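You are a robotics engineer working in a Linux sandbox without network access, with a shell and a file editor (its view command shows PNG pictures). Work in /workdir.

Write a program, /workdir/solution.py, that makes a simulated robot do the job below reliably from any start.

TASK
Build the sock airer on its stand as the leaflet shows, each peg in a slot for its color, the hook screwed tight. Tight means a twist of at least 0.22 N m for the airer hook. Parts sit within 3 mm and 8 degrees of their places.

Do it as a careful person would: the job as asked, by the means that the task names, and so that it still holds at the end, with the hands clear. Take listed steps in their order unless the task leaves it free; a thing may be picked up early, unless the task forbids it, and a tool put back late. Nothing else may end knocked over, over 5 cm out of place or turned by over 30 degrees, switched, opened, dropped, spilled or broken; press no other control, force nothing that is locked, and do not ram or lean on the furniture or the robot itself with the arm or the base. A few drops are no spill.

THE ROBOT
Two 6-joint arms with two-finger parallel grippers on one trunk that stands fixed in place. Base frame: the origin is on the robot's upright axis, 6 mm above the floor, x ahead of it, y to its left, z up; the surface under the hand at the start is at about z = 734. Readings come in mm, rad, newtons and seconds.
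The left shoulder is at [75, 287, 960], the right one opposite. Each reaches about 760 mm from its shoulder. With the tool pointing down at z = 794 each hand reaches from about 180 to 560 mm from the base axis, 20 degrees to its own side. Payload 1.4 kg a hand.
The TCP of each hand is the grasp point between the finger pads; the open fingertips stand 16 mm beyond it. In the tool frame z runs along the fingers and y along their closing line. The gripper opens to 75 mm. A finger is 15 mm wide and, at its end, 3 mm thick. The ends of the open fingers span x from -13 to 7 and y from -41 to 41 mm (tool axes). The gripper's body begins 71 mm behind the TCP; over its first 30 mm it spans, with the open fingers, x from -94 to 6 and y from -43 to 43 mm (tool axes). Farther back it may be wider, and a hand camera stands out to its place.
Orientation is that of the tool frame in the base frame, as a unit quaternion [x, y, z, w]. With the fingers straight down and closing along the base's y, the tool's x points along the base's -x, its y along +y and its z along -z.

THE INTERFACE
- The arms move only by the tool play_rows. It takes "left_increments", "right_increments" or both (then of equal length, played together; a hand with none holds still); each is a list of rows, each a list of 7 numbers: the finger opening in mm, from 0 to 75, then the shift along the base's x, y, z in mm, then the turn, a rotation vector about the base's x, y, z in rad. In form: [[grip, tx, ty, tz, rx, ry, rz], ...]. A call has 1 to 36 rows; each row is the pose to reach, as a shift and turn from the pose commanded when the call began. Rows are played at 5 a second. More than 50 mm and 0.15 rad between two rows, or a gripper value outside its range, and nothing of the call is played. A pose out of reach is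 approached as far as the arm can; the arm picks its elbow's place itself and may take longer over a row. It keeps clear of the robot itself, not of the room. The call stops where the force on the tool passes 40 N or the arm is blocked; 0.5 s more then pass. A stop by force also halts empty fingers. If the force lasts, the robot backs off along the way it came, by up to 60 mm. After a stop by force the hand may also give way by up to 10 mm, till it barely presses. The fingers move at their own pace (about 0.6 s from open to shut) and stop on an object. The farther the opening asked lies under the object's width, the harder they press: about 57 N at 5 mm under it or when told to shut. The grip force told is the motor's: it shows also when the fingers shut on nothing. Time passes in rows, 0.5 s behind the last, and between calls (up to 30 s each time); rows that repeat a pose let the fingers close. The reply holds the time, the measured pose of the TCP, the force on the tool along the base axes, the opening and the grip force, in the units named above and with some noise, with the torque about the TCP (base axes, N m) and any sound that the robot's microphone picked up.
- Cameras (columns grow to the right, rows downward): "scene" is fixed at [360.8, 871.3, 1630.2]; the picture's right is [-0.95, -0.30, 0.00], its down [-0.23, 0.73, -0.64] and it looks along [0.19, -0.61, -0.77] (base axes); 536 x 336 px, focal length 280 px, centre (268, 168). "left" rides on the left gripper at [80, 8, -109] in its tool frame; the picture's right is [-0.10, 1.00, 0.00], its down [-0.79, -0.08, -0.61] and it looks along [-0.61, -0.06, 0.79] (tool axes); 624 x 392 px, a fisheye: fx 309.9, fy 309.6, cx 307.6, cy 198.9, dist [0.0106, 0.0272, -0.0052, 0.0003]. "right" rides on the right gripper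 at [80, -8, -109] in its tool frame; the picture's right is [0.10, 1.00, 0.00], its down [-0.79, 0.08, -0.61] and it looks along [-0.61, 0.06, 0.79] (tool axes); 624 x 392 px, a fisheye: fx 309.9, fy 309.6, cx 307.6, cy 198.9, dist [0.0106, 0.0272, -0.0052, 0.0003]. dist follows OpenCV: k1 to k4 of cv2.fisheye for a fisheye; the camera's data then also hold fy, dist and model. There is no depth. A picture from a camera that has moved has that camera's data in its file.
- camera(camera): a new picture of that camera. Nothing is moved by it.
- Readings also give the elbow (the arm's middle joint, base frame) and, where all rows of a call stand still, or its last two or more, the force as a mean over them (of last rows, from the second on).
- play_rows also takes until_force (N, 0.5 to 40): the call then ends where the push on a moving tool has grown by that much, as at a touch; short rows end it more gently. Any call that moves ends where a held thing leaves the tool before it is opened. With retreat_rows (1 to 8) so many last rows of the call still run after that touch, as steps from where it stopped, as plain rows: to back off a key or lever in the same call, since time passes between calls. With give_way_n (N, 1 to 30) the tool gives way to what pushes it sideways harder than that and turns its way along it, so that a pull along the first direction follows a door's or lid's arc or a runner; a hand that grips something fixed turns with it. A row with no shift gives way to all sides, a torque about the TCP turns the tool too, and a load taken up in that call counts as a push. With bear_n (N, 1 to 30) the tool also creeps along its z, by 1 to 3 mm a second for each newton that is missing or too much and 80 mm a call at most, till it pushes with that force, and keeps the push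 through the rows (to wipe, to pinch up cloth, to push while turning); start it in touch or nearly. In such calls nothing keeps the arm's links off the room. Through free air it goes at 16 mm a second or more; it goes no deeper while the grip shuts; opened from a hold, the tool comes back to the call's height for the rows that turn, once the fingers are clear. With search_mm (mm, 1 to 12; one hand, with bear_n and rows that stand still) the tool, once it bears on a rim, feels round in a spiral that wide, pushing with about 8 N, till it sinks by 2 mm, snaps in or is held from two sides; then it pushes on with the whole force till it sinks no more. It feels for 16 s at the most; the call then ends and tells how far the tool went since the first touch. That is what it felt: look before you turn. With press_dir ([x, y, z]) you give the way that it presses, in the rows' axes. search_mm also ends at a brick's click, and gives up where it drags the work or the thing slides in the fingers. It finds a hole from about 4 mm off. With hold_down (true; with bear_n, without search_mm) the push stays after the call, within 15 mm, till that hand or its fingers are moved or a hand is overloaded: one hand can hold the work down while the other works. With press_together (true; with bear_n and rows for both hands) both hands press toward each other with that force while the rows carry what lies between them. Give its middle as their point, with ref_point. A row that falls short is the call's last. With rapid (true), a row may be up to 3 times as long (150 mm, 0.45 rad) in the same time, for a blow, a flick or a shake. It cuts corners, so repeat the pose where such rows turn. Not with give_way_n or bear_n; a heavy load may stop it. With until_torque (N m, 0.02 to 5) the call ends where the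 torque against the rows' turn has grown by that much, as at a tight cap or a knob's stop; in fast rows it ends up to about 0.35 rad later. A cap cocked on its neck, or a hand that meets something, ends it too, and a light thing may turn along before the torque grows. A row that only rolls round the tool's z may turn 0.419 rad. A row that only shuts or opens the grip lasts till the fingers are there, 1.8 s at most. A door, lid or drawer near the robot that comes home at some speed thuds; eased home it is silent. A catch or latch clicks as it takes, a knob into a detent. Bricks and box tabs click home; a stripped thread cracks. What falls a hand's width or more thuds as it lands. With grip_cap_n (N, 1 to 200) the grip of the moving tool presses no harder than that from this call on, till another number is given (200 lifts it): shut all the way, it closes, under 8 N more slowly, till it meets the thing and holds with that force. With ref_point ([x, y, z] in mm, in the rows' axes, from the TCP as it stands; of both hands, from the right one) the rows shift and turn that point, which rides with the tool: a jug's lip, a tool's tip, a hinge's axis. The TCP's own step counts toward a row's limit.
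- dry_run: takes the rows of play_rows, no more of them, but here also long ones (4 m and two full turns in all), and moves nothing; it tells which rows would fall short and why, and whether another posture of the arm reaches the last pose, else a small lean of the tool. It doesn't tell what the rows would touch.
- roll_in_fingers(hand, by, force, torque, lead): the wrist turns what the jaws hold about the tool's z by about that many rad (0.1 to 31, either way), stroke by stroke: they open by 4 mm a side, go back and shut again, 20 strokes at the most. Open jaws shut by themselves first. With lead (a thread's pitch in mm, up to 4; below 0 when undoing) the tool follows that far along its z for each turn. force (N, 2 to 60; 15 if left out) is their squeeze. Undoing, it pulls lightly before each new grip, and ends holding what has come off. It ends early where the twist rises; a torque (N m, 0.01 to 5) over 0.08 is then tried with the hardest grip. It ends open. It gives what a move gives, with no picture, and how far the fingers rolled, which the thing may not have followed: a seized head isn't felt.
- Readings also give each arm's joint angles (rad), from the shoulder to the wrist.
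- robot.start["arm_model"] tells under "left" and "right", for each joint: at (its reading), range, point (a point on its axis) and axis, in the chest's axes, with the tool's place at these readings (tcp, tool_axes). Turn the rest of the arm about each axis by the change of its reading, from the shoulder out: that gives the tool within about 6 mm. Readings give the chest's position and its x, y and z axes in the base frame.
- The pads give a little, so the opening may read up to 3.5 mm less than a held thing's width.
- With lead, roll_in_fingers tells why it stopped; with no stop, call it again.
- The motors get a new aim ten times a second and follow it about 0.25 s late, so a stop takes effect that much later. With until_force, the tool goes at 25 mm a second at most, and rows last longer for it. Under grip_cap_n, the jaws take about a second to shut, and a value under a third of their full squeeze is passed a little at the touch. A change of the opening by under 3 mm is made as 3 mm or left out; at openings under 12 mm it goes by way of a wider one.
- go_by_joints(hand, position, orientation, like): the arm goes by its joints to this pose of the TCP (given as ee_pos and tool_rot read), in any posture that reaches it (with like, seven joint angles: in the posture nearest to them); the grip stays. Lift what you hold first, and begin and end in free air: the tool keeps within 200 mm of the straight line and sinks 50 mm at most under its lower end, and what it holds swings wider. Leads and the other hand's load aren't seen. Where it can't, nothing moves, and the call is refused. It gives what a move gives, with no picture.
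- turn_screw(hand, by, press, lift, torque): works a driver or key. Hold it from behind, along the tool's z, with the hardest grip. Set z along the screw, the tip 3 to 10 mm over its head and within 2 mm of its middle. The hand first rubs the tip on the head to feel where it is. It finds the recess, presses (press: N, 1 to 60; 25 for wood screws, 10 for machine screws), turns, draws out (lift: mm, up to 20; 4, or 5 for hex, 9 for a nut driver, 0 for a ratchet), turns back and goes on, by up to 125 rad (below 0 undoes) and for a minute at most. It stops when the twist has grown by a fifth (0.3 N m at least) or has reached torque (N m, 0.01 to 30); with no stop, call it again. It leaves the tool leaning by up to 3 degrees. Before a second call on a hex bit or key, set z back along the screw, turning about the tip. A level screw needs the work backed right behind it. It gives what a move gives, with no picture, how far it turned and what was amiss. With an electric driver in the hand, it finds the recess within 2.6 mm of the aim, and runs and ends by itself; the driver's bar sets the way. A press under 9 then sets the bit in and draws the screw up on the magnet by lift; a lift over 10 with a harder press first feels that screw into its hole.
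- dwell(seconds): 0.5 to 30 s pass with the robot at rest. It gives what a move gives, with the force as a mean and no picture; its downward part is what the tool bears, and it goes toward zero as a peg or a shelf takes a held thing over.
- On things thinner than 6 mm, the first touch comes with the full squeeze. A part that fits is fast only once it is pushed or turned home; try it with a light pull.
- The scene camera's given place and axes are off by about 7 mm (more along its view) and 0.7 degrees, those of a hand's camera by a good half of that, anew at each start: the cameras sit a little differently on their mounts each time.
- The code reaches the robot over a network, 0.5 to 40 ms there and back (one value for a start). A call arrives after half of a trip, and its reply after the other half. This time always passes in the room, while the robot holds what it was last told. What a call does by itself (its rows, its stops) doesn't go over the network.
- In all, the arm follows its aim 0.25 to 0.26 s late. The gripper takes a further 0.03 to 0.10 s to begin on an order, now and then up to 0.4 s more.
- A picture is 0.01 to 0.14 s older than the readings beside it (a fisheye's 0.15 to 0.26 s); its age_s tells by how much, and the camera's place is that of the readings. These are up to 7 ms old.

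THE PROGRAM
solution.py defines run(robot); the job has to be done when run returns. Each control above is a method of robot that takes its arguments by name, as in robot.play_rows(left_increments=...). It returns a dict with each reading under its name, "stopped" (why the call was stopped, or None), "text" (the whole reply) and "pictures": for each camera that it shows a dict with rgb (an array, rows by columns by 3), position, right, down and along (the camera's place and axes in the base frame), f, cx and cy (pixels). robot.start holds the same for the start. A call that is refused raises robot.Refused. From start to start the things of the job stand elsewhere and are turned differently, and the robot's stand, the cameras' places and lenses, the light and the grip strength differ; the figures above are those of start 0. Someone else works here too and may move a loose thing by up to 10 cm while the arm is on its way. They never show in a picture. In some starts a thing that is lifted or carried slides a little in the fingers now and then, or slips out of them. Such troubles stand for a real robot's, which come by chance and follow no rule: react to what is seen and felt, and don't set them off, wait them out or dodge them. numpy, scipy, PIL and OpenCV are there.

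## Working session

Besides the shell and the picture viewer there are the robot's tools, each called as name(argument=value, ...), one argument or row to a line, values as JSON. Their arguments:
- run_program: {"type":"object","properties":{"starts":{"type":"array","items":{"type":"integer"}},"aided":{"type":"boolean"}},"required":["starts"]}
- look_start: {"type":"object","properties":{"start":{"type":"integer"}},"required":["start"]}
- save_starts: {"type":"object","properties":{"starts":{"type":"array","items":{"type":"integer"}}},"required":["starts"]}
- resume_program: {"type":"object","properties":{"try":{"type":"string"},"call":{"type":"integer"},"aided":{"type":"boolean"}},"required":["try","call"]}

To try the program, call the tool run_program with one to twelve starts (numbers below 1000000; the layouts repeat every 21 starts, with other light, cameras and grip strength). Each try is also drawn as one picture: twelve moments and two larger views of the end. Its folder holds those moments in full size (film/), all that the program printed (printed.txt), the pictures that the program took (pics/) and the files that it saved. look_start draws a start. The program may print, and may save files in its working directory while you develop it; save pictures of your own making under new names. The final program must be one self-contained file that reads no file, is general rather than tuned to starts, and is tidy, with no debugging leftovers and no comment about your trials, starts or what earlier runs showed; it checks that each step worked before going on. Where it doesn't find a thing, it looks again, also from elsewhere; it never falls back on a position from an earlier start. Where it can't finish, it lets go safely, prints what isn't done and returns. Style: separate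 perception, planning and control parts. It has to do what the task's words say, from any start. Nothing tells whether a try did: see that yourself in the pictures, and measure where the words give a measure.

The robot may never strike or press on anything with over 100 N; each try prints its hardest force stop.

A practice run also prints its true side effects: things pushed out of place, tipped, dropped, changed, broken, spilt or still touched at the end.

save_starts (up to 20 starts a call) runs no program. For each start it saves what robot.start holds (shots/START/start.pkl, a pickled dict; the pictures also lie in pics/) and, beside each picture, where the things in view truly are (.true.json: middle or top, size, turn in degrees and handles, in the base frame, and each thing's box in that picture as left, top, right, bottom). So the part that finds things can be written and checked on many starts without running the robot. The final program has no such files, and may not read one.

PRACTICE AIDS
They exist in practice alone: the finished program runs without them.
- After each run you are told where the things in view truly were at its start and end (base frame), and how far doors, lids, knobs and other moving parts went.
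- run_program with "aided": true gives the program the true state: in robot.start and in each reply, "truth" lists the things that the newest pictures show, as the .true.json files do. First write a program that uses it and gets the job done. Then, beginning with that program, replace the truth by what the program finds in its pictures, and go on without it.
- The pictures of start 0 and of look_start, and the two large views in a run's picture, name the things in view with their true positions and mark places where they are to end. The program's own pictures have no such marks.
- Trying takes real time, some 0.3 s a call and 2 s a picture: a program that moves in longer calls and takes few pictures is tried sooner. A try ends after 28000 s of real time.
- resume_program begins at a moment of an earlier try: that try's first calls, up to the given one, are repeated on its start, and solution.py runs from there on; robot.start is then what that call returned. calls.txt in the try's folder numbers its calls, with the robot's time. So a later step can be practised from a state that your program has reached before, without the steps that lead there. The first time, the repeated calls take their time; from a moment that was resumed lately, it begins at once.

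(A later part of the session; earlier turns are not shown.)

View /workdir/v/e1.png

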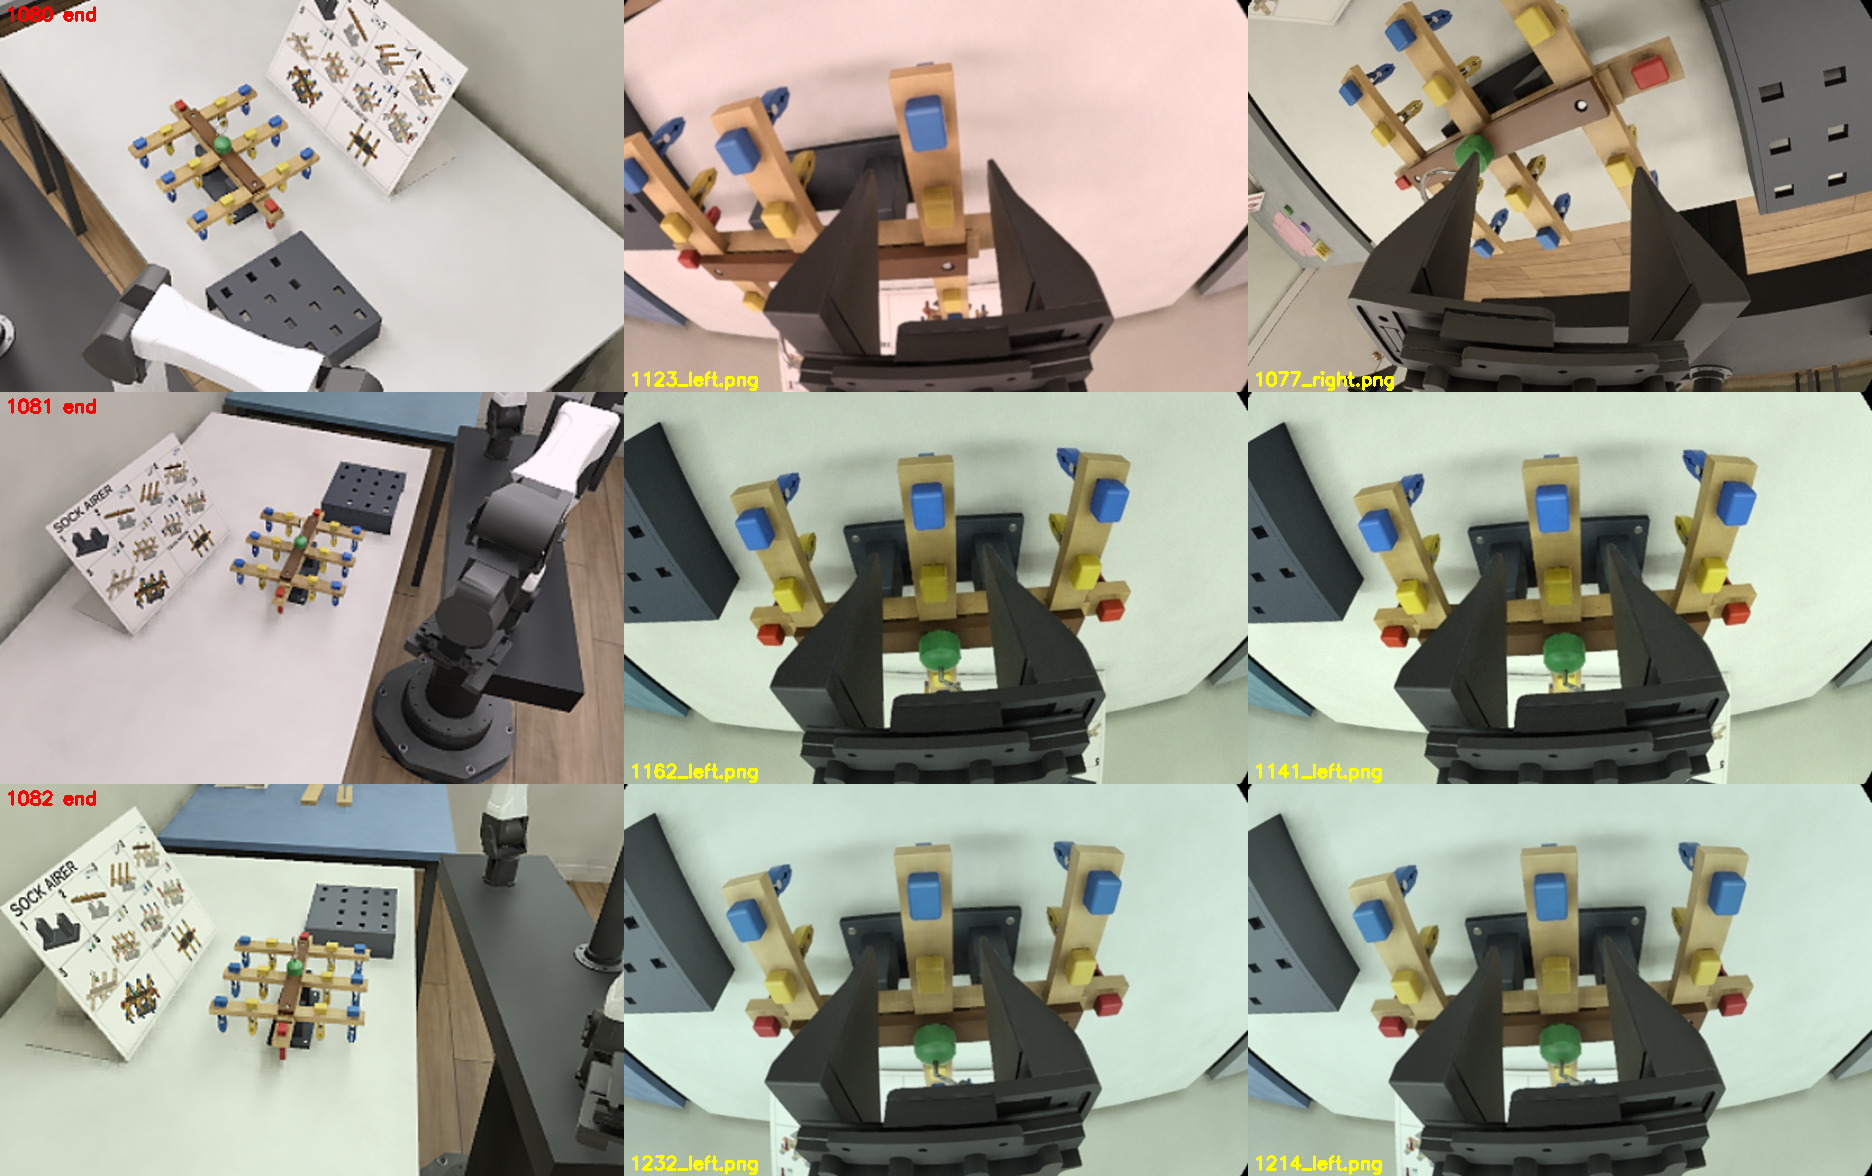

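View /workdir/v/e2.png

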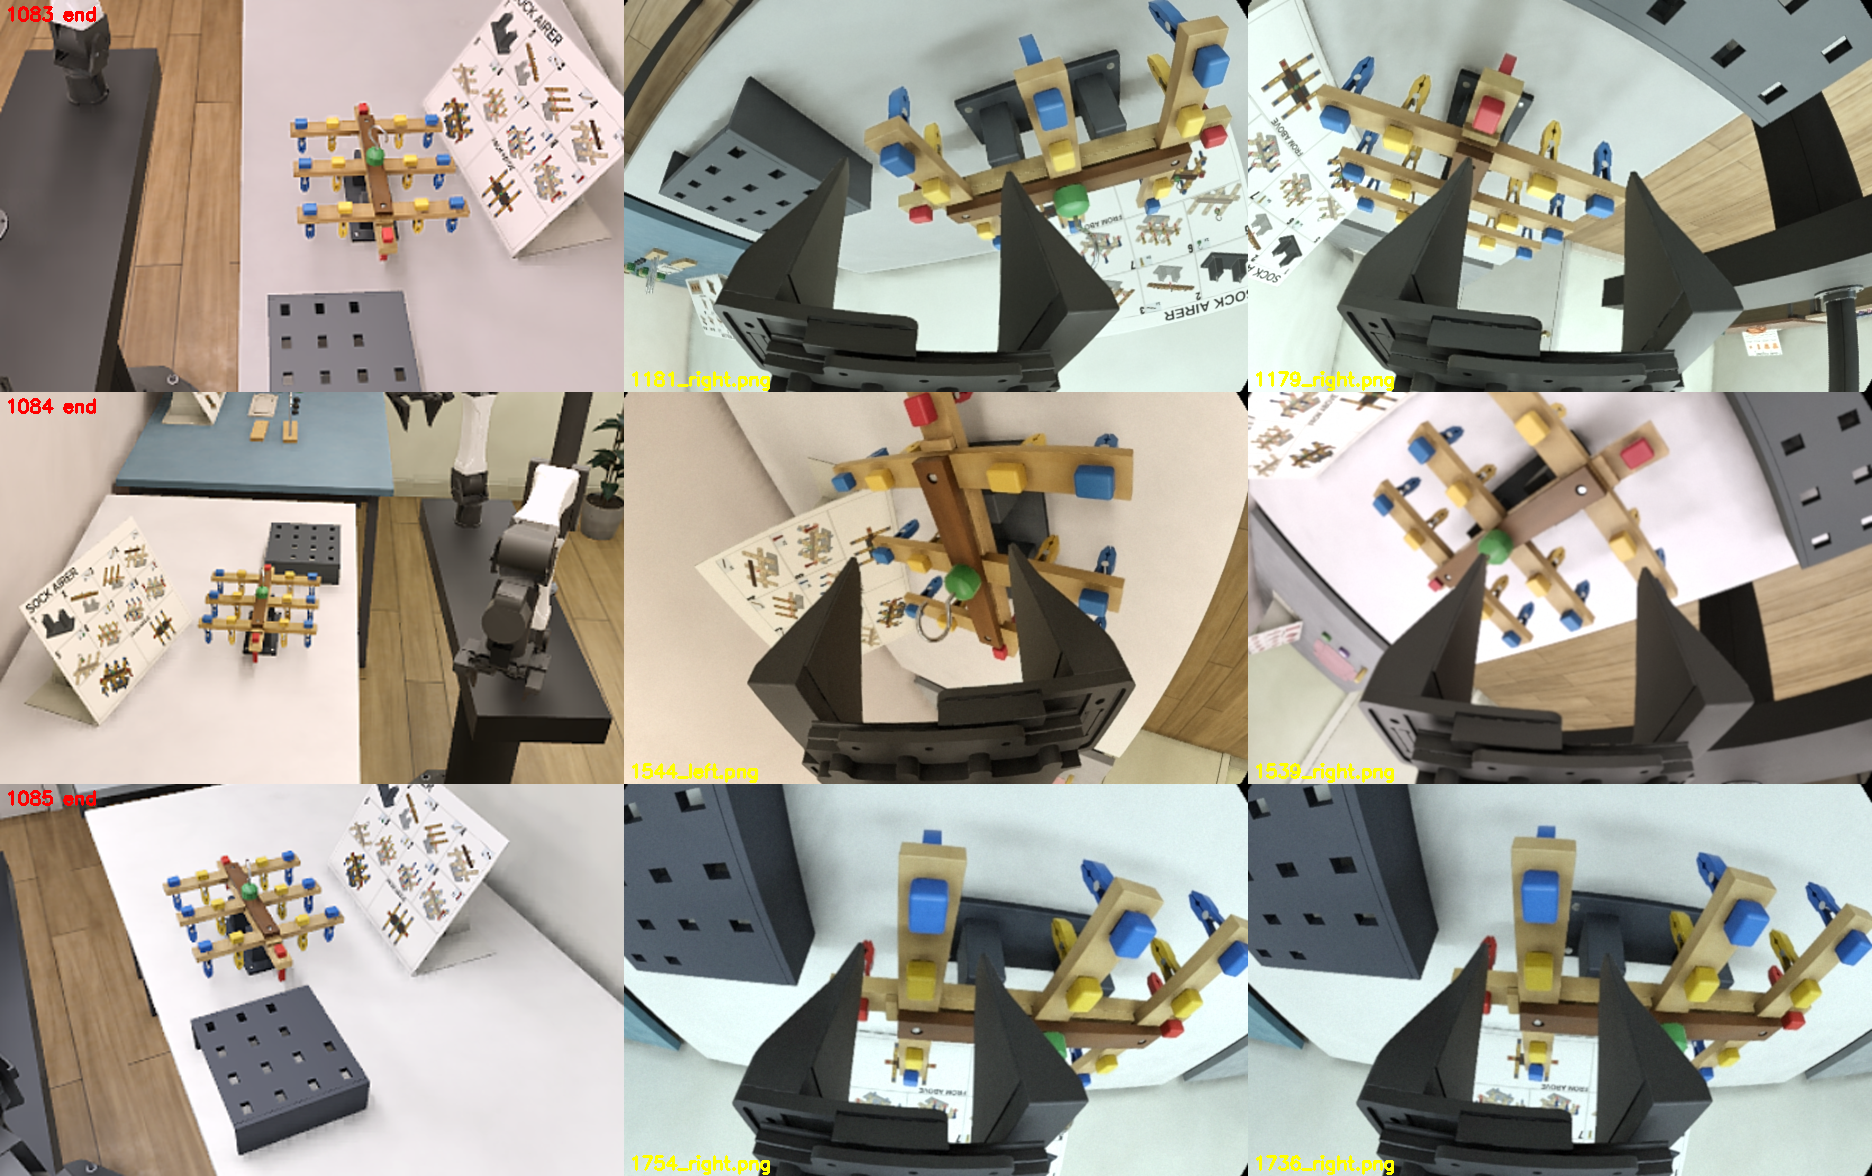

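View /workdir/v/e3.png

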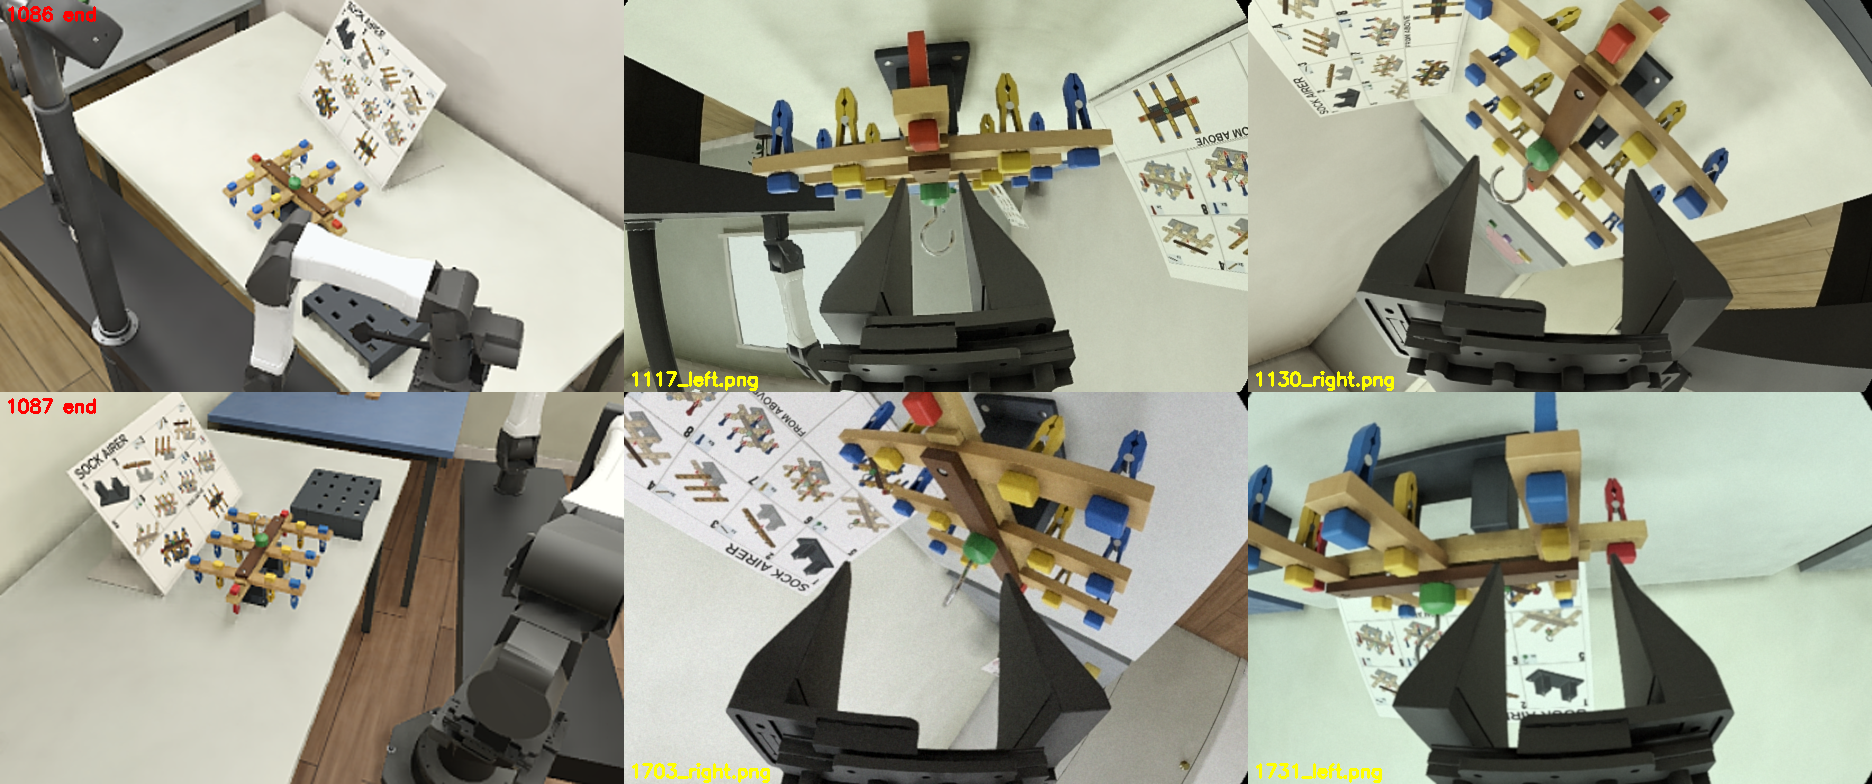

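View /workdir/v/e4.png

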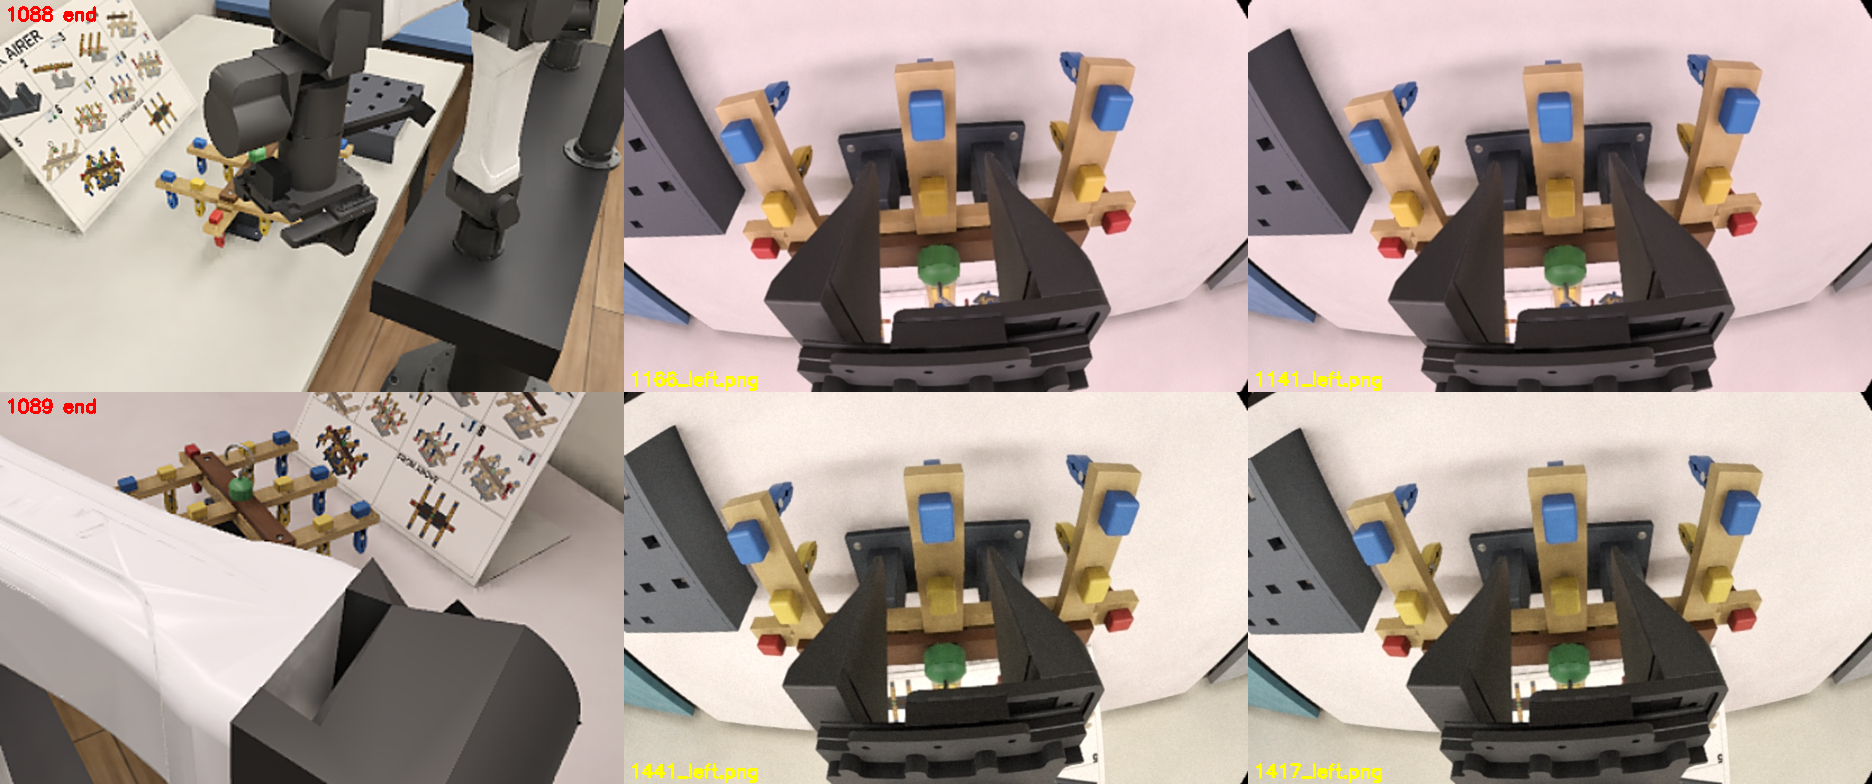

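```bash
cd /workdir && python3 - <<'E'
import glob,os,cv2,numpy as np
ps=sorted([p for p in glob.glob('runs/069_start1088/pics/*.png') if 'scene' not in p],key=lambda p:int(os.path.basename(p).split('_')[0]))[-11:-2]
ims=[]
for p in ps:
    im=cv2.imread(p);cv2.putText(im,os.path.basename(p),(5,385),0,.6,(0,255,255),2);ims.append(im)
cv2.imwrite('v/e5.png',np.vstack([np.hstack(ims[i:i+3]) for i in (0,3,6)]))
E
for s in 0 1 2 3 4 5 6 7 8 9; do echo "== 108$s"; grep -v "^Done" runs/069_start108$s/printed.txt; cmp solution.py runs/069_start108$s/solution.py; done
```

```text
== 1080
== 1081
Trying again: the cross bar slipped out of the fingers
== 1082
Trying again: the hook is not between the fingers
== 1083
Trying again: the peg did not stay where it was put
== 1084
Trying again: the cover strip slipped out of the fingers
Leaving a slot for later: no hand gets the peg to its place
Trying again: the peg is not where it was
== 1085
Leaving a slot for later: no hand gets the peg to its place
== 1086
== 1087
Leaving a slot for later: no hand gets the peg to its place
Trying again: stopped in row 21 (left hand): the held thing left the tool; the commanded pose is now the measured one
Trying again: stopped in row 15 (left hand): the held thing left the tool; the commanded pose is now the measured one
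== 1088
== 1089
Trying again: the cross bar is not where it was
Trying again: the cross bar slipped out of the fingers
Trying again: the peg slipped out of the fingers
```

View /workdir/v/e5.png

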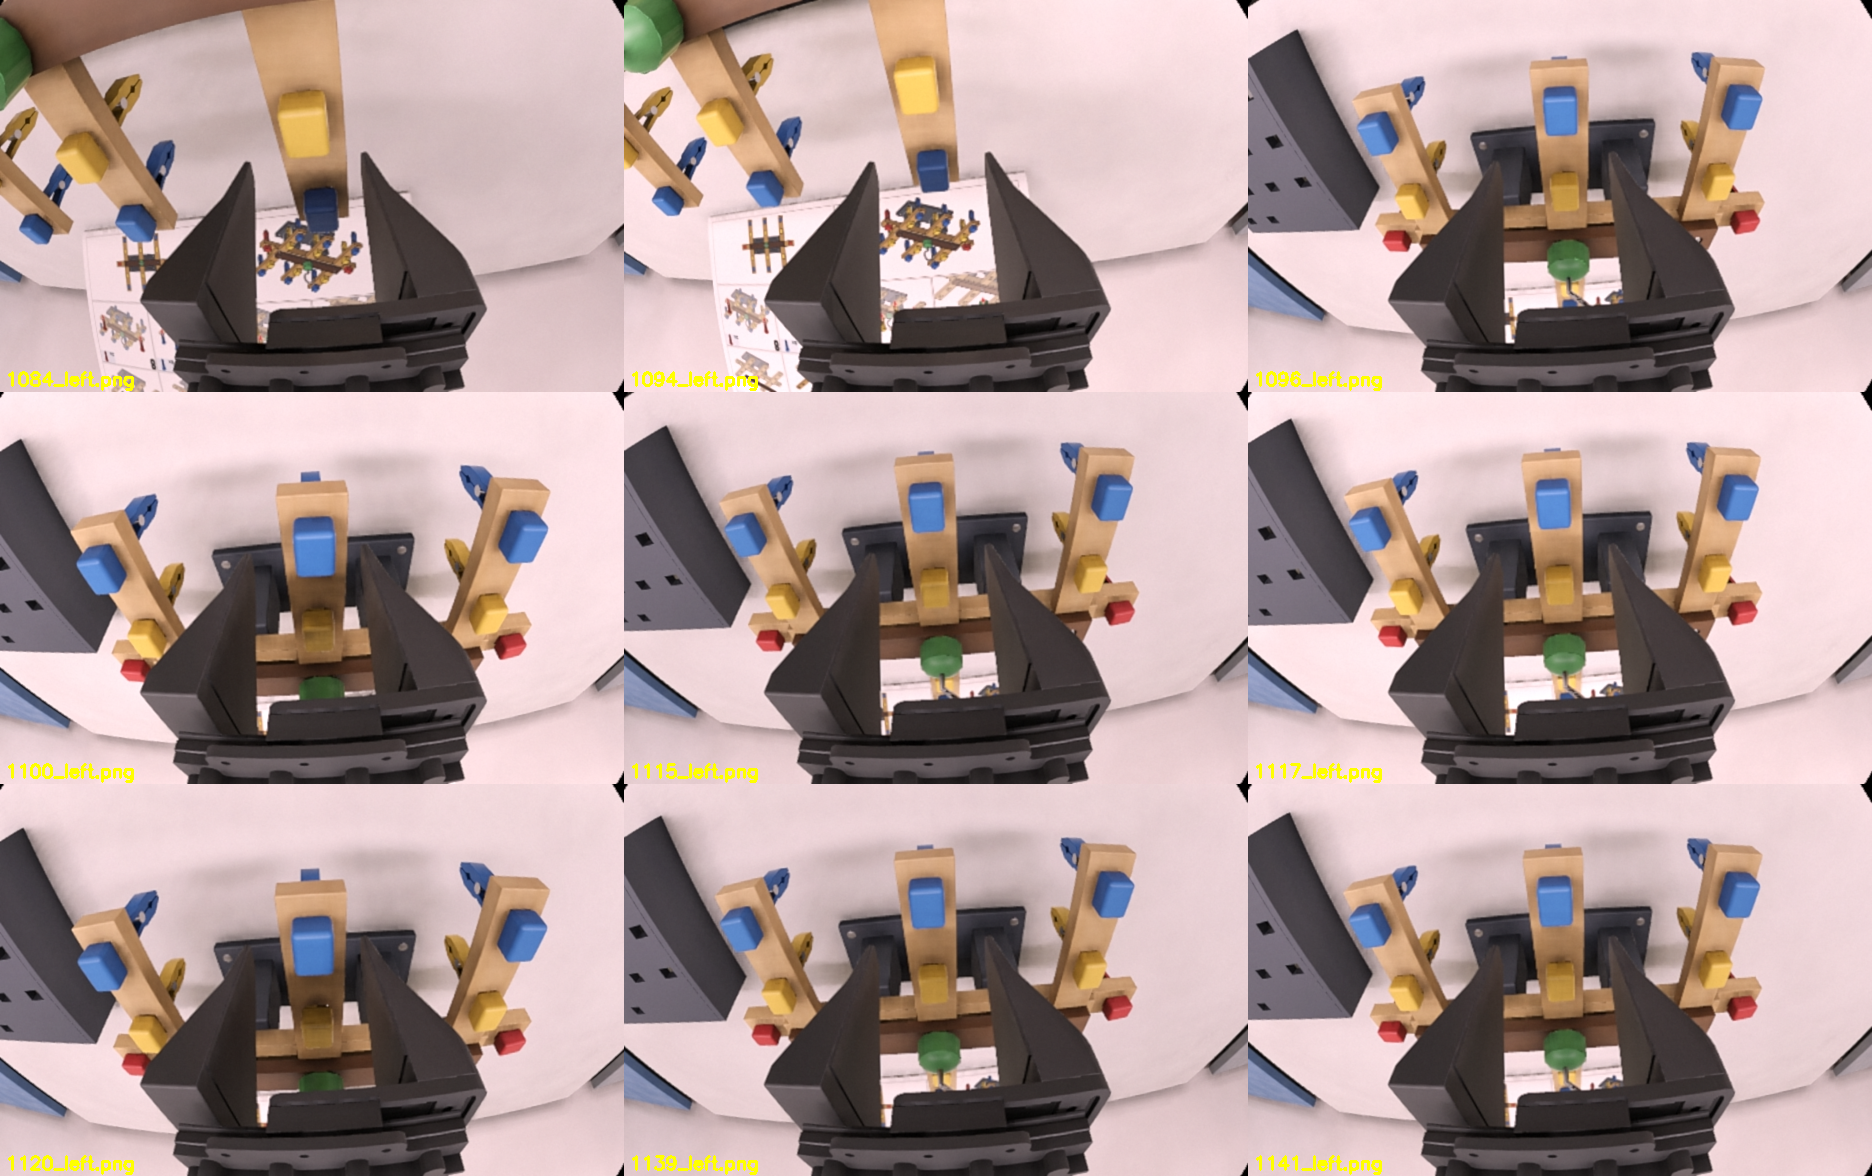

